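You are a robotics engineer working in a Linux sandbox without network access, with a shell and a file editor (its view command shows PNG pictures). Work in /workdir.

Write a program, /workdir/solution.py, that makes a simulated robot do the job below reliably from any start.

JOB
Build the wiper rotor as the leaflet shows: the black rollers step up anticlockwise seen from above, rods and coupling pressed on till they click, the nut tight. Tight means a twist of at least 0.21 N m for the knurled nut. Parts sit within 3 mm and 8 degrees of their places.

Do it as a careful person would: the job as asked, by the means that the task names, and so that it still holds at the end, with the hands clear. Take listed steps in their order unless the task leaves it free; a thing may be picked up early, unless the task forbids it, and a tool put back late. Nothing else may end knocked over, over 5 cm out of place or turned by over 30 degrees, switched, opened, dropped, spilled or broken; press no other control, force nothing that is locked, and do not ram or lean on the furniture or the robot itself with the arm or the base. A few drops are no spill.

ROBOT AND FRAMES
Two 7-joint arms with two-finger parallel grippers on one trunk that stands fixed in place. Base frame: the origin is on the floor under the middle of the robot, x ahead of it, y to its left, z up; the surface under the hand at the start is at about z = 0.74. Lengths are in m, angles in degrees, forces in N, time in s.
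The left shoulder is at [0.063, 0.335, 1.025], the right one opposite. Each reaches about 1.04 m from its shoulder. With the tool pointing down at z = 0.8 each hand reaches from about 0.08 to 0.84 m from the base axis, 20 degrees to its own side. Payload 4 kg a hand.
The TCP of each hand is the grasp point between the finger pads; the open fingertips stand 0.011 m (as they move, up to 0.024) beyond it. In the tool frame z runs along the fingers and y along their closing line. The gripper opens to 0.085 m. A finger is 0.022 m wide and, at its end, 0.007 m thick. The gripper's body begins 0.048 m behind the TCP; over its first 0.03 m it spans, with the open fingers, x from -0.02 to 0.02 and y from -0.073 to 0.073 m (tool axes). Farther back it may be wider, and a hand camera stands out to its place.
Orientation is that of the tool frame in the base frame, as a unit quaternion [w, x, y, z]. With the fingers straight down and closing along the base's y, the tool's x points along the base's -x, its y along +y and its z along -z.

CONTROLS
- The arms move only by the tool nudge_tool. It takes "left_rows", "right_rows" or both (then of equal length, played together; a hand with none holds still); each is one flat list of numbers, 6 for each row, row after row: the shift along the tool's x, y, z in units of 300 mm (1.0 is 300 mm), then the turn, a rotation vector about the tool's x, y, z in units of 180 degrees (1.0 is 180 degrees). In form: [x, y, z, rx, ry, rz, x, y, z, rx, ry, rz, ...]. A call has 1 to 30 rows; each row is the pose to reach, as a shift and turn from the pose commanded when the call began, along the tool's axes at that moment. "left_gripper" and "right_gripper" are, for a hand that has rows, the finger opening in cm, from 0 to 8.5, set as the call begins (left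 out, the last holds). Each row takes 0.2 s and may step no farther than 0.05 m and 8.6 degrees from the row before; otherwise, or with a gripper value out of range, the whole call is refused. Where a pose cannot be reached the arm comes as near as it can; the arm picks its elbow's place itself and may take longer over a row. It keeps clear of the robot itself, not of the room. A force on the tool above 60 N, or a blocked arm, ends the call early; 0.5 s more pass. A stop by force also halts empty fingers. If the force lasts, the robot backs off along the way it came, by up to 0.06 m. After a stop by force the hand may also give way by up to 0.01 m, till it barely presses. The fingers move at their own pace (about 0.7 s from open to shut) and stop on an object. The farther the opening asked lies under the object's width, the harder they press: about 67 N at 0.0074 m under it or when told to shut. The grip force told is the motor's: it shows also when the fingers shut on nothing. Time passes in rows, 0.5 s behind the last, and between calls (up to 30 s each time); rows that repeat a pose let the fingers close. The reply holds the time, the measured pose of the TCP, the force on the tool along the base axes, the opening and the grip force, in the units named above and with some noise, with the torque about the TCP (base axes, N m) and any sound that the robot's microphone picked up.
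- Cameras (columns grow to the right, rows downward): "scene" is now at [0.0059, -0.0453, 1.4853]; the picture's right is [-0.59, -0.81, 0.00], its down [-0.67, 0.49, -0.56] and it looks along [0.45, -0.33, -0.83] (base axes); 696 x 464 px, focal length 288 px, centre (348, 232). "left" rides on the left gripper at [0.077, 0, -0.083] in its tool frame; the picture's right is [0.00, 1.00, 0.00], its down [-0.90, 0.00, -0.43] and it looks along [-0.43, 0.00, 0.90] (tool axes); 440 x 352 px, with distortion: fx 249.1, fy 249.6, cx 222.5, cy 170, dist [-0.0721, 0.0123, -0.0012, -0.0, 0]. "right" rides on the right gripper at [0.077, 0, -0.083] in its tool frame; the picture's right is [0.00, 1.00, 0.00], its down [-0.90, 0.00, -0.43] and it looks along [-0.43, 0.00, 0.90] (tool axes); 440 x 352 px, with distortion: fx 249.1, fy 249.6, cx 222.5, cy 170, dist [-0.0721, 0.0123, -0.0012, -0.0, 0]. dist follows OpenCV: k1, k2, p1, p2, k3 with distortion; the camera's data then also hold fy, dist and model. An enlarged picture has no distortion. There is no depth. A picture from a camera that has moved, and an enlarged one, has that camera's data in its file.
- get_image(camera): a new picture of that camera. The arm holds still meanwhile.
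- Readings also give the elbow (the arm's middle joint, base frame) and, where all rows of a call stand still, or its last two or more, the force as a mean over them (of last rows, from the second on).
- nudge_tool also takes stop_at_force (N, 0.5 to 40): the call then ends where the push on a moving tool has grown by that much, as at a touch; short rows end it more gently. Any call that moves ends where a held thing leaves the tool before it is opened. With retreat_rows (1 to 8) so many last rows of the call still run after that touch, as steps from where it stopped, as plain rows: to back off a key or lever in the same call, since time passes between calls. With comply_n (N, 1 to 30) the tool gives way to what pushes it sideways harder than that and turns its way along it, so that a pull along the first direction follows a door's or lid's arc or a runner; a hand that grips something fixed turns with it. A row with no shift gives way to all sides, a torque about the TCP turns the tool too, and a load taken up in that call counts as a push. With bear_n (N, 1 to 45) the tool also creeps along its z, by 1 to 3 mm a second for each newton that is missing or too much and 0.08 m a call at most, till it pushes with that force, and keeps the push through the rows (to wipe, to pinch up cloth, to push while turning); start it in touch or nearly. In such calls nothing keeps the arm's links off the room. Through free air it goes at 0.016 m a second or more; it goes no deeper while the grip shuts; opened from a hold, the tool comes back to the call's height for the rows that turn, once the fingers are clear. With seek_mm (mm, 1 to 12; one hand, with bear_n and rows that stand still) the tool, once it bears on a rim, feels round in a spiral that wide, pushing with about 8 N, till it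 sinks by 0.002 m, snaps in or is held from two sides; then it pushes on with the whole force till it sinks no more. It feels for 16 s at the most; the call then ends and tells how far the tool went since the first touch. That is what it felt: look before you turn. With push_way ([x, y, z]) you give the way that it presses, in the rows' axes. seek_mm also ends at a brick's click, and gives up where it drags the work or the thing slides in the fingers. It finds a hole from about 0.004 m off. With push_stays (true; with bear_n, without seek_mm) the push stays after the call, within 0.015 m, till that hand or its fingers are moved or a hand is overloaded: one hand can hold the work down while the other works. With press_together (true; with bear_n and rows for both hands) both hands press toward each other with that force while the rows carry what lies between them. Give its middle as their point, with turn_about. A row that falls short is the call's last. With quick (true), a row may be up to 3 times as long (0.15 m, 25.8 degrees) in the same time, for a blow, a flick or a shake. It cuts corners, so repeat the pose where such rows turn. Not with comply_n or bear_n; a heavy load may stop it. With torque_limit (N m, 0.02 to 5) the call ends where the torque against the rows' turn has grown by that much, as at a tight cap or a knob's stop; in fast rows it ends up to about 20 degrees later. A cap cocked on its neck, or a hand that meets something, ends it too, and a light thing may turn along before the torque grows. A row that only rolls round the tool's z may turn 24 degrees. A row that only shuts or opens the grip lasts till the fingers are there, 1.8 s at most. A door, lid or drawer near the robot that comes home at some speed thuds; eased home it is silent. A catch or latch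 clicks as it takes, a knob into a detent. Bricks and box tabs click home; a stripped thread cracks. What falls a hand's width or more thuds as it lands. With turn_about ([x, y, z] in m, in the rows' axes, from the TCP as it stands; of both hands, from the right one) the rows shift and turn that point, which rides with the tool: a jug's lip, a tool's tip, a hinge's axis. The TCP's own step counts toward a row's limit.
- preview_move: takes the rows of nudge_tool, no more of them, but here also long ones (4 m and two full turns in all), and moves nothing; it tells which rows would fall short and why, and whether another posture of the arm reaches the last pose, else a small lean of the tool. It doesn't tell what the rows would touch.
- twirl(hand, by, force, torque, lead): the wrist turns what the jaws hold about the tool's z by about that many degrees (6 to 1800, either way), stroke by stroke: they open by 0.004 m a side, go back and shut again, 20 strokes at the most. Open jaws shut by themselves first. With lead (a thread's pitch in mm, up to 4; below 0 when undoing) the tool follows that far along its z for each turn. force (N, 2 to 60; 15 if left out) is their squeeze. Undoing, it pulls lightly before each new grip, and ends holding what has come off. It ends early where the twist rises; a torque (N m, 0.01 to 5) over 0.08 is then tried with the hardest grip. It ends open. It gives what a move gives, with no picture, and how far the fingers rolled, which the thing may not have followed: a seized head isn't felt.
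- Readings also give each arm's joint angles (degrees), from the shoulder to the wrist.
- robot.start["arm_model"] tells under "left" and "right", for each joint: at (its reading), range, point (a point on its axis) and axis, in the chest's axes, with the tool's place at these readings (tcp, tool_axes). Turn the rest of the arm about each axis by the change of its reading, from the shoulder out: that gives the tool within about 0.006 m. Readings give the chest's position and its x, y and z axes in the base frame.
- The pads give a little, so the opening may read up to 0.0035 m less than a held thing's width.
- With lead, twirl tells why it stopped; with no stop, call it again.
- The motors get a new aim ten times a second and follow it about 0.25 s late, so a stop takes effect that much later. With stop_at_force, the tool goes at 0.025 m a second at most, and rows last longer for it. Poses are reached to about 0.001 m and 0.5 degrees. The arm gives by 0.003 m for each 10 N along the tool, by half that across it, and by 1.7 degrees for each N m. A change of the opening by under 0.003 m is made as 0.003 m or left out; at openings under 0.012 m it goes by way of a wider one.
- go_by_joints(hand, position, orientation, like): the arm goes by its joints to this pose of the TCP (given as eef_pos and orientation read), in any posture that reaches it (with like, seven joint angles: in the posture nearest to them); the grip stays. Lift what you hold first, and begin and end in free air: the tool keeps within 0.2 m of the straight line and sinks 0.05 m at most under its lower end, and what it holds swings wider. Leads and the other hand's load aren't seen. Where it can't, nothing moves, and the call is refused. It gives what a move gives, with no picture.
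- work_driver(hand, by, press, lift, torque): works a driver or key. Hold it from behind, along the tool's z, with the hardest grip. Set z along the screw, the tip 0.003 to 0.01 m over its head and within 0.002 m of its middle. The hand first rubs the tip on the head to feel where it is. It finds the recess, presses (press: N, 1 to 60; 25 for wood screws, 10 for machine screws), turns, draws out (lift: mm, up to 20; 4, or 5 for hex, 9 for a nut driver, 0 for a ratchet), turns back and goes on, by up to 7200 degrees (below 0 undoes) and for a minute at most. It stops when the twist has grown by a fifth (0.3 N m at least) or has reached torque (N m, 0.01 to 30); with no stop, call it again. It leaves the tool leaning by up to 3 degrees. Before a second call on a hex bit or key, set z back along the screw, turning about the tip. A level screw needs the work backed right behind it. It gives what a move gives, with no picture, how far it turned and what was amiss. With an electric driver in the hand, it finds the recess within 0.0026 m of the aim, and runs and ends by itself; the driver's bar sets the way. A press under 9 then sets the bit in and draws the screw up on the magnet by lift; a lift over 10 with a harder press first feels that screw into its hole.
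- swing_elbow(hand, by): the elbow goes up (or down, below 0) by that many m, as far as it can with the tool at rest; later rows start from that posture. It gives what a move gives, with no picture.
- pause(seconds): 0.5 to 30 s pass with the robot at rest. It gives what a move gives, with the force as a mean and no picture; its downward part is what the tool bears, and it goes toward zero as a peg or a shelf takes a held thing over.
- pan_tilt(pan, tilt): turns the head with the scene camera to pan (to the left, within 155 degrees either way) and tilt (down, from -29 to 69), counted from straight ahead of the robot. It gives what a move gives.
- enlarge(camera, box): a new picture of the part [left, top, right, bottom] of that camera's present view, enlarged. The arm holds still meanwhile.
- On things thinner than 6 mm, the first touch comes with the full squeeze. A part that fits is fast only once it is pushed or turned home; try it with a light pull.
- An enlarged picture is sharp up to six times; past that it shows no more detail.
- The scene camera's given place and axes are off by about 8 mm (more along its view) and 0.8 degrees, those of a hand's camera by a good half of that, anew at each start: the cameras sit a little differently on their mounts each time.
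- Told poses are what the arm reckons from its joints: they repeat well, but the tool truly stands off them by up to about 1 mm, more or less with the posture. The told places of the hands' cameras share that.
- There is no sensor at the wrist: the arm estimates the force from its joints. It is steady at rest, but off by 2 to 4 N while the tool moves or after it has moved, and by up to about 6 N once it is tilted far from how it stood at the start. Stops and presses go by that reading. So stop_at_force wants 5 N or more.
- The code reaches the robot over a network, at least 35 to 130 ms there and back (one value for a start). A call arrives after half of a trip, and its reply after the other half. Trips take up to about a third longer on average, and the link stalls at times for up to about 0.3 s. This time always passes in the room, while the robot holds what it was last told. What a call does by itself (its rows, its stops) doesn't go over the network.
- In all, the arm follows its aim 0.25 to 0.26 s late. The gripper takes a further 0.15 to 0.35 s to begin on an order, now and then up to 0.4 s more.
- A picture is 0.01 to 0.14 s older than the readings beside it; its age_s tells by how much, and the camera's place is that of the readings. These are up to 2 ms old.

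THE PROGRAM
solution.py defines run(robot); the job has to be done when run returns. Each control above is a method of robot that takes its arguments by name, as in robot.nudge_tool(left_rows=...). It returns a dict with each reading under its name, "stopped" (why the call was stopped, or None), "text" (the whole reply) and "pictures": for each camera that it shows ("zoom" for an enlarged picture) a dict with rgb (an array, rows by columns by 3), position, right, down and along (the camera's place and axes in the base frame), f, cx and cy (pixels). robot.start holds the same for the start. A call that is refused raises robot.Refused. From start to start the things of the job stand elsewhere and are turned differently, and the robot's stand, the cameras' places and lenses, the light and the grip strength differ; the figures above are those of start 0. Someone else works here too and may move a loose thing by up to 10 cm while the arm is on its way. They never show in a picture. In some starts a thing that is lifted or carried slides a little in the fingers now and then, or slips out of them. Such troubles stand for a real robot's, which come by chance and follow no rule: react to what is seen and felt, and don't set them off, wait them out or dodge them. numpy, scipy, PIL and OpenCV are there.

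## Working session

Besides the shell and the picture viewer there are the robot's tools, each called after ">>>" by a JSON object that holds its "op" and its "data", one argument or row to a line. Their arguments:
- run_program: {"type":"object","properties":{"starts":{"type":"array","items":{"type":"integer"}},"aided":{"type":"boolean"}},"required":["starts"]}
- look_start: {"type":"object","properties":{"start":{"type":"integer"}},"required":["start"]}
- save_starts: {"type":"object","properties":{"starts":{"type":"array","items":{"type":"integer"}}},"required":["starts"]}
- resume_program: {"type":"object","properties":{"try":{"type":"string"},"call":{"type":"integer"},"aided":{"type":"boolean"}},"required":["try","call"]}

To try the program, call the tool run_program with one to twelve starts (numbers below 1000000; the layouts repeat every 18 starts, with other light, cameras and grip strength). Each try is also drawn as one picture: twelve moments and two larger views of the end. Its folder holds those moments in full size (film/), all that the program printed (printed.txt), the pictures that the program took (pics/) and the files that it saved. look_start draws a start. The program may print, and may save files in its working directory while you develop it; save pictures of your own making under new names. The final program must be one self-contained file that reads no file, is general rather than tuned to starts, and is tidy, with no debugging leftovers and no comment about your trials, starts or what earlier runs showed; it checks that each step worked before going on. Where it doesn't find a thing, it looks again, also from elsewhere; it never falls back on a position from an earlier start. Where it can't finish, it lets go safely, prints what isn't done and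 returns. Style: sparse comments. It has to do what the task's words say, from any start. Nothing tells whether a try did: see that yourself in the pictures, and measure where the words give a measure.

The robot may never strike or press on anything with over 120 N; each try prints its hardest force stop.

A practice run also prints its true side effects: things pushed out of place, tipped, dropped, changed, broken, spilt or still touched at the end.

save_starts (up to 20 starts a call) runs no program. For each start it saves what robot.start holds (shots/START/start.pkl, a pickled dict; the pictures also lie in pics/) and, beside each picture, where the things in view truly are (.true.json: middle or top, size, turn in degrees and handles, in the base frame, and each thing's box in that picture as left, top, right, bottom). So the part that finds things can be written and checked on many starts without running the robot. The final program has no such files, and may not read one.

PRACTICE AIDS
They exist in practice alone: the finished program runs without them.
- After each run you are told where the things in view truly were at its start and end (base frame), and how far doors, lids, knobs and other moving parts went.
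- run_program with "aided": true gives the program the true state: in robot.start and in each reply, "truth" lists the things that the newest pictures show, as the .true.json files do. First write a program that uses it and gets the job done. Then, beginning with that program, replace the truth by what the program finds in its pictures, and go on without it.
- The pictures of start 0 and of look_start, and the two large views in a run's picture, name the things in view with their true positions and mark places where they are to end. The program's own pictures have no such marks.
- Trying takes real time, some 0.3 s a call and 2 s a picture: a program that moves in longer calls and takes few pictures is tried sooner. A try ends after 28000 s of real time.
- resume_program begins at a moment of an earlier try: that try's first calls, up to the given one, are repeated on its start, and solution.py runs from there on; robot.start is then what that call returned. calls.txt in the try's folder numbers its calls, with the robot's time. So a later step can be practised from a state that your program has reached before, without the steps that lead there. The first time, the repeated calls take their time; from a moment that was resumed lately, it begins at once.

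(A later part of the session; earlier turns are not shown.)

```bash
cd /workdir && cat src/f_job.py
```

```text
# ---------------------------------------------------------------- the job

TILTS = (0, -6, 6, -12, 12, -18, 18, -25, 25, -32, 32)
YAWS = range(0, 360, 10)
GAP = 14.0        # how much wider than a part the fingers come down
HOVER = 22.0
TIGHT = 0.21
TRIM_SPREAD = vec(3, 3, 5, 0.5, 0.5, 0.5)
SCANS = [[(320, -170), (470, -170), (620, -170)],
         [(600, 30), (450, 30), (300, 30), (300, -330), (450, -330), (600, -330)]]


class Seat:
    """A place on the rotor: where the part's foot ends, and the height at which it first engages."""

    def __init__(self, name, kind, foot, entry):
        self.name, self.kind, self.foot, self.entry = name, kind, foot, entry
        self.rise = entry - foot[2]


def seats():
    """All the seats, in the leaflet's order; the sockets are counted anticlockwise."""
    rod_top = ROD_FOOT + ROD.height
    out = [Seat(f'guide rod {name}', ROD, s + ROD_FOOT * UP, SOCKET_TOP) for name, s in zip('ABC', SOCKETS)]
    out += [Seat(f'thrust ring on rod {name}', RING, s + SOCKET_TOP * UP, rod_top) for name, s in zip('ABC', SOCKETS)]
    stacks = [SOCKET_TOP + RING.height] * 3
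    for layer in range(3):
        for k, (name, s) in enumerate(zip('ABC', SOCKETS)):
            kind = BLACK if k == layer else WHITE
            out.append(Seat(f'{kind.label} in layer {layer + 1} of rod {name}', kind, s + stacks[k] * UP, rod_top))
            stacks[k] += kind.height
    height = SHOULDER
    for kind in (SPIDER, DISH, NUT, COUPLING):
        out.append(Seat(kind.label, kind, height * UP, SHAFT_TOP))
        height += kind.height
    return out


class Job:
    def __init__(self, robot):
        self.robot = robot
        self.hand, self.spare = Hand(robot, 'right'), Hand(robot, 'left')
        self.rotor = self.rack = None
        self.held = None      # its pose is in the tool's frame
        self.parts, self.fitted = [], []

    # -- what is where

    def built(self, without=None):
        return sum((seat.kind.shape.at(*seat.foot) for seat in self.fitted if seat is not without), DISC + BOSSES + SHAFT)

    def screens(self, without=None):
        out = [(self.built(without), self.rotor)] if self.rotor else []
        out += [(RACK, self.rack)] if self.rack else []
        return out + ([(self.held.kind.shape, self.hand.tool * self.held.pose)] if self.held else [])

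    def cloud(self, without=None):
        out = [np.zeros((0, 3))] + [part.pose(part.kind.hull) for part in self.parts if part is not without]
        if self.rotor:
            out.append(self.rotor(self.built().tops()))
        if self.rack:
            out.append(self.rack(FURNITURE))
        return np.vstack(out)

    def wall(self):
        return self.rack.p[1] + WALL if self.rack else -480.0

    def boxes(self, opening=0):
        boxes = gripper_boxes(max(opening, self.hand.opening))
        if self.held:
            points = self.held.pose(self.held.kind.hull)
            boxes = np.concatenate([boxes, [(points.min(0), points.max(0))]])
        return boxes

    def left_over(self, kind):
        return kind.count - sum(seat.kind is kind for seat in self.fitted) - bool(self.held and self.held.kind is kind)

    # -- getting about

    def above_shaft(self, tool):
        least = BENCH + SHAFT_TOP + 14 + extent(tool.R, gripper_boxes(self.hand.opening))[2]
        return tool.shifted(UP * max(0.0, least - tool.p[2]))

    def travel(self, goal, grip=None, high=False):
        """Moves over everything; if high, the whole way lies above the shaft, wherever the rotor may be now."""
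        floor = self.above_shaft(goal).p[2] if high else 0
        path = route(self.hand.tool, goal, self.boxes(grip or 0), self.cloud(), self.wall(), floor)
        if self.hand.play(eased(path, 0.8), grip=grip):
            raise Trouble('the move was cut short')
        if norm(self.hand.tool.p - goal.p) > 8:
            raise Trouble('the hand fell short of its goal')

    def lift(self, height):
        self.hand.go(within_reach(self.hand.tool.shifted(height * UP)), 0.5)

    def crowding(self, tool, boxes, cloud, rise):
        """The cost of a tool pose that is reached from rise above, and how far short of it the hand has to stop."""
        cost = strain(tool) + strain(tool.shifted(rise * UP))
        if cost == np.inf or min(tool.p[1] - extent(tool.R, boxes)[1], elbow(tool)[1] - 70) < self.wall():
            return np.inf, 0.0
        short, roomy = (max(0.0, lowest(tool, boxes, cloud, margin) - tool.p[2]) for margin in (3, 9))
        return cost + short / 25 + min(roomy - short, 25) / 10, short

    def viewpoint(self, target, distance, roll, tilt):
        """A tool pose above the shaft's height from which the camera looks at target, or None."""
        R = tool_axes(outward(target) + roll, tilt)
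        tool = within_reach(self.above_shaft(Pose(target - distance * R @ MOUNT.R[:, 2] - R @ MOUNT.p, R)))
        cost, short = self.crowding(tool, self.boxes(), self.cloud(), 0)
        return tool if cost < 7 and not short else None

    # -- looking round

    def survey(self, spots):
        views = []
        for x, y in spots:
            self.travel(within_reach(Pose((x, y, BENCH + 380), tool_axes(180, -8))), None if self.held else 85)
            views += [self.hand.snap(box) for box in ([0, 0, 250, 200], [190, 0, 440, 200])]
        return views

    def find_rotor(self, views):
        support, pose = max((sight_rotor(view, self.built()) for view in views), key=lambda f: f[0])
        if support > 0.5:
            self.rotor = upright(pose.p, self.rotor.yaw + wrap(pose.yaw - self.rotor.yaw, 120)) if self.rotor else pose
        return support > 0.5

    def find_rack(self, views):
        score, pose = max((sight_rack(view) for view in views), key=lambda f: f[0])
        if score > 0.55:
            self.rack = pose
        return score > 0.55

    def see_rotor(self, play=1.0):
        """Measures the rotor from where the hand is; play is how far the camera may be off."""
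        built, screens = self.built(), self.screens()[1:]
        view = self.hand.look(self.rotor(DISC.tops()), 8 + 3 * play)
        for yaws in ([0], range(-30, 31, 2)):
            poses = [self.rotor * upright((0, 0, 0), yaw) for yaw in yaws]
            pose = view.search(built, poses, level_grid(5 + 2 * play, 0.8), 0.8, screens)
            pose = fit([view], built, pose, (3, 3, play, 0, 0, 2), screens=screens)
            if view.support(built, pose, screens) > 0.5 and view.support(marks(built), pose, screens) > 0.4:
                return view, pose
        if not self.find_rotor([self.hand.snap([0, 0, *FRAME])]) and not any(self.find_rotor(self.survey(s)) for s in SCANS):
            raise GiveUp('the rotor cannot be found')
        raise Trouble('the rotor is not where it was')

    def take_stock(self, views):
        """Lists the loose parts that stand on the mat; returns whether all were seen."""
        clusters = []
        kinds = [kind for kind in LOOSE if self.left_over(kind)]
        for view in views:
            for part in sight_parts(view, kinds, self.screens()):
                x, y, _ = self.rack.local(part.pose.p)
                same = [c for c in clusters if c[0].kind is part.kind and norm(c[0].pose.p - part.pose.p) < 15]
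                if same:
                    same[0].append(part)
                elif x < LEAFLET_FOOT or y < LEAFLET_END:
                    clusters.append([part])
        parts = [Part(c[0].kind, max(c, key=lambda p: p.merit).pose, sum(p.merit ** 2 for p in c)) for c in clusters]
        self.parts = [part for part in self.parts if part.kind is ROD]
        for kind in kinds:
            self.parts += sorted((p for p in parts if p.kind is kind), key=lambda p: -p.merit)[:self.left_over(kind)]
        return all(sum(p.kind is kind and p.merit > 0.4 for p in self.parts) == self.left_over(kind) for kind in kinds)

    def look_round(self):
        views = []
        for spots in SCANS:
            views += self.survey(spots)
            self.find_rotor(views)
            if self.take_stock(views):
                break
        return views

    def calibrate(self):
        """Finds how the camera sits on its mount from pictures of the rotor's disc."""
        sightings = []
        for roll, tilt in ((-100, -20), (-50, 8), (0, -28), (50, 8), (100, -20), (20, -10), (-30, -15), (-70, 0), (-130, 0)):
            goal = self.viewpoint(self.rotor.p + 12 * UP, 320, roll, tilt)
            if goal and len(sightings) < 5:
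                self.travel(goal, high=True)
                sightings.append(self.see_rotor(6))
        if len(sightings) < 2:
            raise GiveUp('the rotor is out of reach')
        views, poses = zip(*sightings)

        def misfit(x):
            gaps = [view.told.varied(x[:6])(view.eye.local(pose.p)) - x[6:] for view, pose in zip(views, poses)]
            return np.r_[2 * np.ravel(gaps), x[:6] / TRIM_SPREAD, x[8] - BENCH]

        x = least_squares(misfit, np.r_[np.zeros(6), self.rotor.p]).x
        rotor, trim = fit(views, self.built(), upright(x[6:], poses[0].yaw), (5, 5, 1, 0, 0, 3),
                          trim=x[:6], trim_spread=TRIM_SPREAD)
        if min(view.support(self.built(), rotor) for view in views) < 0.6:
            self.rotor = poses[-1]
            raise Trouble('the pictures of the rotor do not agree')
        self.rotor, self.hand.trim = rotor, trim

    def prepare(self):
        self.spare.go(Pose((400, 400, BENCH + 380), tool_axes(30)))
        home = Pose((430, -170, BENCH + 380), tool_axes(190, -8))
        try:
            self.hand.jump(home, Chain(self.robot.start, 'right').solve(home))
        except self.robot.Refused:
            self.travel(home, high=True)
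        views = []
        for spots in SCANS:
            views += self.survey(spots)
            if self.find_rotor(views) and self.find_rack(views):
                break
        else:
            raise GiveUp('the rotor or the rod rack cannot be found')
        self.parts = [Part(ROD, upright(self.rack(slot))) for slot in RACK_SLOTS]
        first = self.rotor
        self.insist('calibrating the camera', self.calibrate)
        for view in views:
            view.eye = view.told.varied(self.hand.trim)
        self.find_rack(views)
        self.parts = [Part(ROD, upright(self.rack(slot))) for slot in RACK_SLOTS]
        if norm(self.rotor.p - first.p) > 20 or not self.take_stock(views):
            self.look_round()

    # -- choosing grips

    def seated(self, seat, yaw, grip, rise=0.0):
        return self.rotor * upright(seat.foot + rise * UP, yaw) * grip.inverse()

    def placing(self, grip, seat, cloud):
        """For a part held at grip: the cost of the best way onto its seat, its yaw there and how far it slides."""
        kind = seat.kind
        boxes, built = gripper_boxes(kind.width + 10), self.built()
        rise = seat.rise + HOVER
        heights = (seat.rise + 2, rise + kind.height / 2, rise + kind.height, kind.height + 2)
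        watched = np.vstack([circle(*(seat.foot + z * UP), 9, 4)[0] for z in heights])
        options = [(np.inf, 0, 0.0)]
        for yaw in range(0, 360, 120) if kind is SPIDER else YAWS:
            tool = self.seated(seat, yaw, grip)
            cost, short = self.crowding(tool, boxes, cloud, rise)
            if cost < np.inf and short <= kind.slide:
                eye = self.rotor.local(tool(MOUNT.p)) + rise * UP
                cost += 10 * built.hides(watched, eye).mean()
                if kind is ROD:
                    cost += 0.6 * (1 - np.cos(np.radians(bearing(eye - seat.foot) - bearing(seat.foot))))
                options.append((cost, yaw, short))
        return min(options)

    def stroke(self, seat, tilt, cloud):
        """The widest range of tool yaws over which the nut can be turned at this tilt, as (first, last)."""
        foot, boxes = self.rotor(seat.foot), gripper_boxes(NUT.width + 10)
        best, first = (0, 0), None
        for yaw in outward(foot) + np.arange(140, -141, -10):
            cost, short = self.crowding(grasp_pose(NUT, foot, yaw, tilt), boxes, cloud, 14)
            first = None if cost > 9 or short else yaw if first is None else first
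            if first is not None and first - yaw > best[0] - best[1]:
                best = (first, yaw)
        return best

    def choose_grasp(self, part, seat, finely=False):
        """The cost, yaw and tilt of the grip that best suits both the part's place and its seat."""
        kind, cloud, built = part.kind, self.cloud(without=part), self.built()
        boxes = np.concatenate([gripper_boxes(kind.width + GAP), gripper_boxes(kind.width)[7:9]])
        top = self.rotor.local(part.pose.p + kind.height * UP)[None]
        best = (np.inf, 0, 0)
        for tilt in sorted(range(-39, 37, 3), key=abs) if finely else TILTS:
            onward = None
            for yaw in range(0, 360, 4 if finely else 10) if abs(tilt) / 12 < best[0] else ():
                tool = grasp_pose(kind, part.pose.p, yaw, tilt)
                cost, short = self.crowding(tool, boxes, cloud, 55)
                cost += abs(tilt) / 12 + 0.1 * (tilt > 0)
                if short > 0 or cost >= best[0]:
                    continue
                cost += 3 * built.hides(top, self.rotor.local(tool(MOUNT.p) + 45 * UP))[0]
                if onward is None or kind is SPIDER:
                    onward = self.placing(tool.inverse() * part.pose, seat, cloud)[0]
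                best = min(best, (cost + onward, yaw, tilt))
        return best if finely or best[0] < np.inf else self.choose_grasp(part, seat, True)

    # -- picking

    def fetch(self, seat):
        for looked in (False, True):
            parts = sorted((p for p in self.parts if p.kind is seat.kind), key=lambda p: norm(p.pose.p - self.rotor.p))
            for part in parts:
                cost, yaw, tilt = self.choose_grasp(part, seat)
                if cost < np.inf:
                    return self.pick(part, yaw, tilt)
            if not looked:
                self.look_round()
        raise Trouble(f'no {seat.kind.label} is to be had')

    def pick(self, part, yaw, tilt):
        hand, kind, shape = self.hand, part.kind, part.kind.shape
        depth = kind.height - kind.pinch
        self.travel(grasp_pose(kind, part.pose.p, yaw, tilt).shifted(UP * (depth + 25)), grip=kind.width + GAP)
        screens, tops = self.screens(), part.pose(shape.tops())
        view = hand.look(np.vstack([tops, tops - min(60, kind.height) * UP]), 16)
        pose = upright(part.pose.p, part.pose.yaw if kind is SPIDER else yaw)
        pose = fit([view], shape, view.search(shape, [pose], level_grid(10, 0.7), 0.7, screens), (2, 2, 0.7, 0, 0, 4), screens=screens)
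        if view.support(shape, pose, screens) < 0.5 or not has_colour(view, kind, pose):
            self.parts.remove(part)
            self.look_round()
            raise Trouble(f'the {kind.label} is not where it was')
        part.pose = pose
        tool = grasp_pose(kind, pose.p, yaw, tilt)
        hand.go(tool.shifted(UP * (depth + 5)))
        hand.go(tool, stop_at_force=9)
        if hand.tool.p[2] > tool.p[2] + 2.5:
            self.lift(depth + 20)
            self.look_round()
            raise Trouble('the fingers met something')
        self.close_on(part)

    def close_on(self, part):
        hand, kind = self.hand, part.kind
        hand.grip(0)
        if not kind.width - 4.5 < hand.opening < kind.width + 2.5:
            hand.grip(kind.width + GAP)
            self.lift(kind.height - kind.pinch + 20)
            self.look_round()
            raise Trouble(f'the fingers did not close on the {kind.label}')
        self.parts.remove(part)
        grip = hand.tool.inverse() * part.pose
        self.held = Part(kind, grip.shifted((0, -grip.p[1], 0)))
        self.lift(45 if kind is ROD else 25)
        self.confirm_hold()

    def confirm_hold(self):
        if self.hand.opening < self.held.kind.width - 5:
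            raise Trouble(f'the {self.held.kind.label} has left the fingers')

    def see_held(self, widely=False):
        """Measures how the part sits in the fingers; returns how well the picture bears that out."""
        kind, shape = self.held.kind, self.held.kind.shape
        view = self.hand.look((self.hand.tool * self.held.pose)(kind.hull), 22 if widely else 12)
        last = view.tool * self.held.pose
        spread = (2, 2, 2, 3, 3, 4) if kind is SPIDER else (2, 0.5, 2, 0.5, 3, 0)
        pose = fit([view], shape, last, spread)
        if widely:
            pivot, needed = view.tool((0, 0, 12)), view.support(shape, pose) + 0.05
            turned = [Pose(pivot, turn(a * view.tool.R[:, 1])) * last.shifted(-pivot) for a in np.arange(-24, 25, 1.5)]
            for across in (0, -4, 4):
                shifts = grid(last.R[:, 2], view.tool.R[:, 1], 24, 1, 0.5) + across * view.tool.R[:, 0]
                other = fit([view], shape, view.search(shape, turned, shifts, 0.7), spread)
                if view.support(shape, other) > needed:
                    pose, needed = other, view.support(shape, other) + 0.05
        support = view.support(shape, pose)
        if support > (0.45 if widely else 0.72):
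            self.held.pose = view.tool.inverse() * pose
        return support

    def inspect(self):
        """Measures the held part beside the rotor, with the mat behind it."""
        tool = self.hand.tool
        asides = [within_reach(tool.shifted(120 * heading(bearing(tool.R[:, 1]) + a))) for a in (0, 180, -40, 220)]
        for aside in sorted(asides, key=lambda t: round(self.crowding(t, self.boxes(), self.cloud(), 0)[0] / 3, 0))[:2]:
            self.travel(aside, high=True)
            if self.see_held(widely=True) > 0.45:
                return
        raise Trouble(f'the {self.held.kind.label} cannot be made out in the fingers')

    # -- fitting

    def gap(self, seat):
        """How far the held part's foot is above its seat."""
        return self.rotor.local(self.hand.tool(self.held.pose.p))[2] - seat.foot[2]

    def line_up(self, seat):
        """Brings the held part to just above where it engages; returns its yaw on the rotor and how far it will slide."""
        inspected = False
        for _ in range(5):
            cost, yaw, short = self.placing(self.held.pose, seat, self.cloud())
            if cost == np.inf:
                raise Trouble(f'the {seat.kind.label} cannot be fitted with this grip')
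            planned = self.seated(seat, yaw, self.held.pose, seat.rise + HOVER)
            self.travel(within_reach(self.above_shaft(planned)), high=True)
            self.rotor = self.see_rotor()[1]
            if not inspected and (self.held.merit < 1 or self.see_held() <= 0.72):
                self.inspect()
                inspected = True
                continue
            change = planned.inverse() * self.seated(seat, yaw, self.held.pose, seat.rise + HOVER)
            if norm(change.p) < 5 and norm(turn_of(change.R)) < 3:
                goal = self.seated(seat, yaw, self.held.pose, seat.rise + 4)
                self.hand.play(eased([self.hand.tool, goal.shifted(12 * UP), goal], 0.5))
                self.confirm_hold()
                return yaw, short
        raise Trouble(f'the {seat.kind.label} keeps shifting in the fingers')

    def insert(self, seat):
        """Lowers the held part onto the rotor; rods and coupling are pressed till they click."""
        hand, kind = self.hand, seat.kind
        yaw, short = self.line_up(seat)
        hand.heard, self.held.merit = '', 0
        goal = self.seated(seat, yaw, self.held.pose, short or -4)
        engaged = {ROD: 7, SPIDER: 7, NUT: 14, COUPLING: 12}.get(kind, seat.rise - 12)
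        for _ in range(2):
            hand.go(goal, stop_at_force=7)
            if self.gap(seat) < max(engaged, short + 3):
                break
        else:
            self.lift(seat.rise + HOVER - self.gap(seat))
            raise Trouble(f'the {kind.label} did not go on')
        if kind in (ROD, COUPLING):
            for _ in range(5):
                if self.clicked() or hand.force[2] > 48:
                    break
                hand.go(hand.tool.shifted(-10 * UP), stop_at_force=10)
            if not self.clicked():
                self.lift(seat.rise + HOVER + 15)
                raise Trouble(f'the {kind.label} did not click')
        self.unload()
        hand.grip(kind.width + 10)
        self.held = None
        self.fitted.append(seat)

    def clicked(self):
        return 'snap' in self.hand.heard or 'click' in self.hand.heard

    def unload(self):
        """Takes the push off, so that the hand doesn't dive as the fingers open."""
        if self.hand.force[2] > 5:
            self.hand.go(self.hand.tool.shifted(0.45 * self.hand.force[2] * UP))

    def tighten(self, seat):
        """Runs the nut down stroke by stroke, then pulls it tight while pressing the rotor onto the mat."""
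        hand, cloud = self.hand, self.cloud()
        tilt = max(TILTS[:7], key=lambda t: np.subtract(*self.stroke(seat, t, cloud)) - 8 * abs(t))
        first, last = self.stroke(seat, tilt, cloud)
        if first - last < 40:
            raise GiveUp('there is no room to turn the nut')
        height = THREAD_RUN

        def at(yaw, z):
            return grasp_pose(NUT, self.rotor(seat.foot + z * UP), yaw, tilt)

        def regrip(yaw):
            self.unload()
            hand.grip(NUT.width + 10)
            hand.play(eased(sweep(hand.tool, at(yaw, height)), 2.4), quick=True)
            hand.grip(0)
            if abs(hand.opening - NUT.width) > 4:
                raise Trouble('the fingers did not close on the nut')

        def screw(start, by, step, push, **options):
            yaws = np.linspace(start, start - by, int(np.ceil(by / step)) + 1)
            origin = at(start, 0).inverse()
            rows = [hand.tool * origin * at(yaw, (yaw - start) * THREAD_PITCH / 360 - push) for yaw in yaws]
            return hand.play(rows[0 if push else 1:], quick=step > 8, **options)

        turned, met = 0.0, False
        while not met:
            if turned > 5000:
                raise Trouble('the nut does not come down')
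            regrip(first)
            free = (height - 2.0) * 360 / THREAD_PITCH
            by = min(first - last, free) if free > 60 else first - last
            met = screw(first, by, 20, 2, torque_limit=0.2) if free > 60 else screw(first, by, 8, 6, torque_limit=0.2)
            by = wrap(first - (bearing(hand.tool.R[:, 1]) - 90) - by / 2) + by / 2
            turned, height = turned + by, max(0.0, height - by * THREAD_PITCH / 360)
            met = met and height < 3
        height = 0.0
        for push in (6, 9, 12):
            yaw = min(first, (first + last) / 2 + 25)
            regrip(yaw)
            rest = hand.twist(5)
            for step in range(4):
                screw(yaw - 12 * step, 12, 3, 1.5 if step else push)
                if hand.twist(3) - rest > 1.6 * TIGHT:
                    break
            twist = hand.twist(6) - rest
            print(f'the nut holds {twist:.2f} N m')
            if twist > 1.25 * TIGHT:
                break
        self.unload()
        hand.grip(NUT.width + 10)

    def withdraw(self):
        fingers = gripper_boxes(self.hand.opening)[7:11]
        fingers[:, 0, 1] = fingers[:, 0, 1].min()
        self.lift(max(25.0, lowest(self.hand.tool, fingers, self.cloud(), 8) - self.hand.tool.p[2]))

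    def check(self, seat):
        """Looks for the part on its seat, from several sides if need be."""
        kind, screens = seat.kind, self.screens(without=seat)
        shape = kind.shape if kind in (ROD, COUPLING) else Shape(kind.shape.rims[:2], cores=kind.shape.walls + kind.shape.cores)
        pose = self.rotor * upright(seat.foot)
        tops = pose(circle(0, 0, kind.height + 1, kind.width / 2, 12)[0])
        places = [self.hand.tool] + [self.viewpoint(tops.mean(0), 230, roll, -5) for roll in (0, -50, -100, 50, 100, -140)]
        seen = [p for p in places if p and self.built(seat).hides(self.rotor.local(tops), self.rotor.local(p(MOUNT.p))).mean() < 0.45]
        for place in seen[:3]:
            if place is not places[0]:
                self.travel(place, high=True)
            view = self.hand.look(tops, 16)
            found = fit([view], shape, pose, (0.7, 0.7, 3, 0, 0, 0), screens=screens)
            if view.support(shape, found, screens) > 0.55 and abs(found.p[2] - pose.p[2]) < 6 and has_colour(view, kind, found):
                return
        self.fitted.remove(seat)
        self.look_round()
        if sum(part.kind is kind and part.merit > 0.4 for part in self.parts) == self.left_over(kind):
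            raise Trouble(f'the {kind.label} is not on its seat')
        print(f'{seat.name}: it went on, but cannot be made out')
        self.fitted.append(seat)

    def fit_part(self, seat):
        if seat not in self.fitted:
            if not self.held:
                self.fetch(seat)
            self.insert(seat)
        if seat.kind is NUT:
            self.tighten(seat)
        self.withdraw()
        self.check(seat)

    # -- the whole job

    def insist(self, name, step, *arguments):
        for _ in range(7):
            try:
                return step(*arguments)
            except (Trouble, self.robot.Refused) as trouble:
                print(f'{name}: {trouble}')
            if self.held and self.hand.opening < self.held.kind.width - 5:
                self.held = None
                self.look_round()
        raise GiveUp(f'{name} keeps failing')

    def build(self):
        self.prepare()
        for seat in seats():
            self.insist(seat.name, self.fit_part, seat)
        self.travel(within_reach(self.hand.tool.shifted(80 * UP)), grip=85)


def run(robot):
    job = Job(robot)
    try:
        job.build()
        print('The rotor is built.')
    except (GiveUp, Trouble, robot.Refused) as reason:
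        print(f'Stopped: {reason}. Not done:', ', '.join(seat.name for seat in seats()[len(job.fitted):]))
```

```bash
cd /workdir && cat src/b_vision.py src/c_find.py
```

```text
# ---------------------------------------------------------------- seeing

MOUNT = Pose((76.7, 0, -83.0), np.stack([vec(0, 1, 0), vec(-0.9026, 0, -0.4305), vec(-0.4305, 0, 0.9026)], 1))
FRAME = (440, 352)
LENS_F, LENS_CENTRE = 249.3, vec(222.5, 170)


def sample(image, uv, how=cv2.INTER_LINEAR):
    return cv2.remap(image, uv.astype(np.float32), None, how, borderMode=cv2.BORDER_CONSTANT)


def edge_field(log_image, valid=None):
    """Edge directions as doubled angles, near unit length at every clear edge."""
    gx = cv2.Sobel(log_image, cv2.CV_32F, 1, 0) / 8
    gy = cv2.Sobel(log_image, cv2.CV_32F, 0, 1) / 8
    field = np.dstack([(gx * gx - gy * gy).sum(2), (2 * gx * gy).sum(2)])
    power = np.linalg.norm(field, axis=2)
    floor = 12 * np.median(power if valid is None else power[valid]) + 2e-4
    field /= (power + floor)[..., None]
    return field if valid is None else field * valid[..., None]


def doubled(normals):
    return np.stack([normals[:, 0] ** 2 - normals[:, 1] ** 2, 2 * normals[:, 0] * normals[:, 1]], 1)


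class View:
    """An undistorted picture from the hand camera."""

    def __init__(self, picture, trim):
        axes = np.stack([picture['right'], picture['down'], picture['along']], 1)
        self.told = Pose(1000 * np.asarray(picture['position']), Rotation.from_matrix(axes).as_matrix())
        self.tool = self.told * MOUNT.inverse()
        self.eye = self.told.varied(trim)
        self.f, self.centre = picture['f'], vec(picture['cx'], picture['cy']) - 0.5
        self.rgb = np.ascontiguousarray(picture['rgb'][..., :3])
        self.log = cv2.GaussianBlur(np.log(self.rgb.astype(np.float32) + 20), (0, 0), 0.8)
        self.field = edge_field(self.log)
        self.noise = float(np.median(np.linalg.norm(np.diff(self.log, axis=1), axis=2)))
        self.boxes = np.zeros((0, 2, 3))
        green = self.rgb[::2, ::2][self.log[::2, ::2, 1] - self.log[::2, ::2, 0] > 0.09]
        self.mat = np.median(green, axis=0) if len(green) > 200 else vec(60, 85, 70)

    def pixel(self, points):
        d = self.eye.local(points)
        return d[..., :2] / np.maximum(d[..., 2:], 1.0) * self.f + self.centre

    def ground(self, uv, z):
        uv = np.asarray(uv, float)
        d = np.concatenate([(uv - self.centre) / self.f, np.ones(uv.shape[:-1] + (1,))], -1) @ self.eye.R.T
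        return self.eye.p + d * (z - self.eye.p[2]) / np.minimum(d[..., 2:], -0.2)

    def scale(self, point):
        return self.f / max(self.eye.local(point)[2], 1.0)

    def shows(self, points, margin=4):
        """Which points are in the picture and not behind the gripper."""
        uv = self.pixel(points)
        inside = (uv > margin).all(-1) & (uv < vec(*self.rgb.shape[1::-1]) - margin).all(-1)
        eye = self.tool.local(self.eye.p)
        d = self.tool.local(points) - eye + 1e-9
        for low, high in self.boxes:
            a, b = (low - eye) / d, (high - eye) / d
            enter, leave = np.minimum(a, b).max(-1), np.maximum(a, b).min(-1)
            inside &= ~((enter < leave) & (enter < 1) & (leave > 0))
        return inside

    def outline(self, shape, pose, screens=()):
        points, along = shape.outline(pose.local(self.eye.p))
        seen = self.shows(pose(points))
        for other, where in screens:
            seen &= ~other.hides(where.local(pose(points)), where.local(self.eye.p))
        return points[seen], along[seen]

    def normals(self, pose, points, along):
        uv = self.pixel(pose(points))
        t = self.pixel(pose(points + 0.1 * along)) - uv
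        t /= np.linalg.norm(t, axis=1)[:, None] + 1e-12
        return uv, t[:, ::-1] * (1, -1)

    def edges(self, pose, points, along, reach):
        """The nearest clear edge across each outline point: its pixel, the normal and a weight."""
        uv, n = self.normals(pose, points, along)
        if not len(uv):
            return uv, n, np.zeros(0)
        k = np.arange(-np.ceil(reach) - 1.5, np.ceil(reach) + 1.6, 0.5)
        line = uv[:, None] + n[:, None] * k[:, None]
        profile = sum(sample(self.log, line + a * n[:, None, ::-1] * (1, -1), cv2.INTER_CUBIC) for a in (-1.5, 0, 1.5)) / 3
        g, k = np.linalg.norm(profile[:, 2:] - profile[:, :-2], axis=2), k[1:-1]
        least = max(0.025, 2.2 * self.noise)
        peak = (g[:, 1:-1] >= g[:, 2:]) & (g[:, 1:-1] > g[:, :-2]) & (g[:, 1:-1] > least) & (g[:, 1:-1] < 3)
        merit = peak * np.sqrt(g[:, 1:-1]) * np.exp(-0.5 * (k[1:-1] / reach) ** 2)
        i, j = np.arange(len(uv)), merit.argmax(1) + 1
        a, b, c = g[i, j - 1], g[i, j], g[i, j + 1]
        found = merit.max(1) > 0
        offset = found * (k[j] + 0.25 * np.clip((a - c) / np.minimum(a - 2 * b + c, -1e-9), -2, 2))
        return uv + n * offset[:, None], n, found * np.minimum(1, b / (3 * least))

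    def support(self, shape, pose, screens=(), slack=0.5):
        """The share of the visible outline that has an edge within slack."""
        points, along = self.outline(shape, pose, screens)
        if len(points) < 10:
            return 0.0
        limit = max(1.0, slack * self.scale(pose(points.mean(0))))
        uv, n, w = self.edges(pose, points, along, limit)
        aligned = (sample(self.field, uv[None])[0] * doubled(n)).sum(1) > 0.1
        return float(np.mean((w > 0) & aligned & (np.linalg.norm(uv - self.pixel(pose(points)), axis=1) < limit)))

    def search(self, shape, poses, shifts, step, screens=()):
        """The best match among the poses, each tried with all the shifts."""
        field = cv2.GaussianBlur(self.field, (0, 0), max(0.5, 0.4 * step * self.scale(poses[0].p)))
        best, merit = poses[0], -np.inf
        for pose in poses:
            points, along = self.outline(shape, pose, screens)
            if len(points) < 10:
                continue
            n = doubled(self.normals(pose, points, along)[1])
            score = (sample(field, self.pixel(pose(points)[None] + shifts[:, None])) * n).sum(2).mean(1)
            if score.max() > merit:
                best, merit = pose.shifted(shifts[score.argmax()]), score.max()
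        return best

    def colour(self, points):
        """The median colour of those points that can be seen."""
        points = points[self.shows(points, 1)]
        if len(points) < 3:
            return None
        return np.median(sample(self.rgb, self.pixel(points)[None])[0], axis=0)


def grid(a, b, reach_a, reach_b, step):
    i, j = np.meshgrid(np.arange(-(reach_a // step), reach_a // step + 1), np.arange(-(reach_b // step), reach_b // step + 1))
    return step * (i.reshape(-1, 1) * vec(*a) + j.reshape(-1, 1) * vec(*b))


def level_grid(reach, step):
    return grid((1, 0, 0), (0, 1, 0), reach, reach, step)


def fit(views, shape, pose, spread, reach=2.0, screens=(), trim=None, trim_spread=None, prior=None):
    """Settles the pose on the edges in the views; spread is how far each of its six numbers may go from prior.

    With trim, the camera's mounting error is fitted too and returned as well.
    """
    prior = prior or pose
    sigma = np.maximum(np.concatenate([spread, [] if trim is None else trim_spread]), 1e-3)
    start = prior.inverse() * pose
    x = np.concatenate([start.p, turn_of(start.R), [] if trim is None else trim])

    def place(x):
        if trim is not None:
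            for view in views:
                view.eye = view.told.varied(x[6:])
        return prior.varied(x[:6])

    def project(x):
        now = place(x)
        return np.vstack([view.pixel(now(points)) for view, (points, _) in zip(views, outlines)])

    widest = max(2.0, reach * views[0].scale(pose.p))
    for pixels in np.geomspace(widest, 1.5, 5):
        now = place(x)
        outlines = [view.outline(shape, now, screens) for view in views]
        uv, n, w = map(np.concatenate, zip(*[view.edges(now, *o, pixels) for view, o in zip(views, outlines)]))
        if w.sum() < 5:
            break
        base = project(x)
        J = np.stack([((project(x + 0.01 * e) - base) * n).sum(1) * 100 for e in np.eye(len(x))], 1) * sigma
        r0, step, soft = ((base - uv) * n).sum(1), np.zeros(len(x)), max(0.5, pixels / 3)
        for _ in range(4):
            weight = 0.1 * w / (soft ** 2 + (r0 + J @ step) ** 2)
            step = -np.linalg.solve(J.T @ (J * weight[:, None]) + np.eye(len(x)), J.T @ (weight * r0) + x / sigma)
        x = x + sigma * step
    return place(x) if trim is None else (place(x), x[6:])


class TopView:
    """A picture redrawn as from straight above, true to scale (1 px = 1 mm) at one height."""

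    def __init__(self, view, z):
        h, w = view.rgb.shape[:2]
        corners = view.ground([(0, 0), (w, 0), (0, h), (w, h)], z)
        low = np.maximum(corners.min(0), view.eye.p - 480)
        high = np.minimum(corners.max(0), view.eye.p + 480)
        x, y = np.meshgrid(np.arange(low[0], high[0]), np.arange(low[1], high[1]))
        self.points = np.dstack([x, y, z + 0 * x])
        self.valid = np.repeat(np.repeat(view.shows(self.points[::4, ::4]), 4, 0), 4, 1)[:x.shape[0], :x.shape[1]]
        self.valid = cv2.erode(self.valid.astype(np.uint8), np.ones((5, 5), np.uint8)) > 0
        blur = 0.5 * view.scale(view.ground((w / 2, h / 2), z))
        source = cv2.GaussianBlur(view.log, (0, 0), blur) if blur > 0.6 else view.log
        self.field = edge_field(sample(source, view.pixel(self.points)), self.valid if self.valid.any() else None)

    def match(self, points, along, least):
        """Places where the outline, seen from above, matches at least that well."""
        half = int(np.abs(points[:, :2]).max()) + 3
        kernel = np.zeros((2 * half + 1, 2 * half + 1, 2), np.float32)
        cell = np.round(points[:, :2]).astype(int) + half
        np.add.at(kernel, (cell[:, 1], cell[:, 0]), -doubled(along) / len(points))
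        score = sum(cv2.filter2D(self.field[..., c], -1, kernel[..., c], borderType=cv2.BORDER_CONSTANT) for c in (0, 1))
        peaks = np.argwhere((score > least) & (score >= cv2.dilate(score, np.ones((13, 13), np.uint8))))
        return [(float(score[i, j]), self.points[i, j]) for i, j in peaks]


def flat_outline(shape, z):
    """The shape's edges at about that height, closely sampled."""
    curves = [circle(*rim, int(8 * rim[3])) for rim in shape.rims if abs(rim[2] - z) < 1]
    curves += [segment(a, b, 1) for a, b in shape.lines if abs(a[2] - z) < 1]
    return np.vstack([c[0] for c in curves]), np.vstack([c[1] for c in curves])


# ---------------------------------------------------------------- finding

class Part:
    def __init__(self, kind, pose, merit=1.0):
        self.kind, self.pose, self.merit = kind, pose, merit

    @property
    def screen(self):
        return self.kind.shape, self.pose


def tint(view, points):
    """Lightness, redness and yellowness at the points, compared with the mat."""
    colour = view.colour(points)
    if colour is None:
        return None
    ratio = np.log((colour + 3) / (view.mat + 3))
    return ratio.mean(), ratio[0] - ratio[1], ratio[1] - ratio[2]


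def has_colour(view, kind, pose):
    if not kind.colour:
        return True
    seen = tint(view, pose(circle(0, 0, kind.height, kind.face, 24)[0]))
    return seen is not None and seen[1] > 0.05 and all(low <= v <= high for v, (low, high) in zip(seen[::2], kind.colour))


def mat_share(view, points):
    """The share of the visible points that are as green as the mat."""
    points = points[view.shows(points, 1)]
    if len(points) < 5:
        return 0.0
    red, green, _ = sample(view.log, view.pixel(points)[None])[0].T
    return float(np.mean(green - red > 0.45 * np.log((view.mat[1] + 20) / (view.mat[0] + 20))))


def best_yaw(view, shape, p, screens=()):
    pose = view.search(shape, [upright(p, a) for a in range(0, 120, 4)], level_grid(2, 1), 2, screens)
    return fit([view], shape, pose, (3, 3, 0, 0, 0, 5), screens=screens)


def sight_rotor(view, shape):
    found = []
    for _, p in TopView(view, BENCH + 12).match(*flat_outline(DISC, 12), 0.25):
        pose = best_yaw(view, shape, vec(p[0], p[1], BENCH))
        if view.shows(pose(np.array(SOCKETS) + 12 * UP)).all():
            found.append((view.support(shape, pose, slack=0.8), pose))
    return max(found, key=lambda f: f[0], default=(0.0, None))


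def sight_rack(view):
    top, found = TopView(view, BENCH + RACK_TOP), []
    points, along = flat_outline(RACK, RACK_TOP)
    for yaw in range(-9, 10, 3):
        R = turn(UP * yaw)
        found += [(score, upright((p[0], p[1], BENCH), yaw)) for score, p in top.match(points @ R.T, along @ R.T, 0.3)]
    for score, pose in sorted(found, key=lambda f: -f[0]):
        face = pose(grid((1, 0, 0), (0, 1, 0), 12, 72, 6) + RACK_TOP * UP)
        if view.shows(face).all() and mat_share(view, face) < 0.3 and mat_share(view, pose(segment((-45, -70, 0), (-45, 70, 0), 5)[0])) > 0.4:
            return score, fit([view], RACK, pose, (3, 3, 0, 0, 0, 3))
    return 0.0, None


def sight_parts(view, kinds, screens):
    """The parts of these kinds that stand on the mat."""
    found, tops = [], {}
    for kind in kinds:
        level = kind.shape.rims[0][2]
        if level not in tops:
            tops[level] = TopView(view, BENCH + level)
        for score, p in tops[level].match(*flat_outline(kind.shape, level), kind.least):
            pose = upright((p[0], p[1], BENCH))
            if not has_colour(view, kind, pose) or mat_share(view, pose(circle(0, 0, 0, kind.width / 2 + 12, 36)[0])) < 0.3:
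                continue
            if kind is SPIDER:
                pose = best_yaw(view, kind.shape, pose.p)
                if view.support(Shape(kind.shape.rims[2:]), pose, slack=0.8) < 0.5:
                    continue
            found.append(Part(kind, pose, score))
    parts, screens = [], list(screens)
    for part in sorted(found, key=lambda f: -f.merit - (f.kind in (SPIDER, DISH))):
        behind = view.ground(view.pixel(part.pose.p + part.kind.height * UP), BENCH)[None]
        if not any(shape.hides(pose.local(behind), pose.local(view.eye.p))[0] for shape, pose in screens):
            parts.append(part)
            screens.append(part.screen)
    return parts
```

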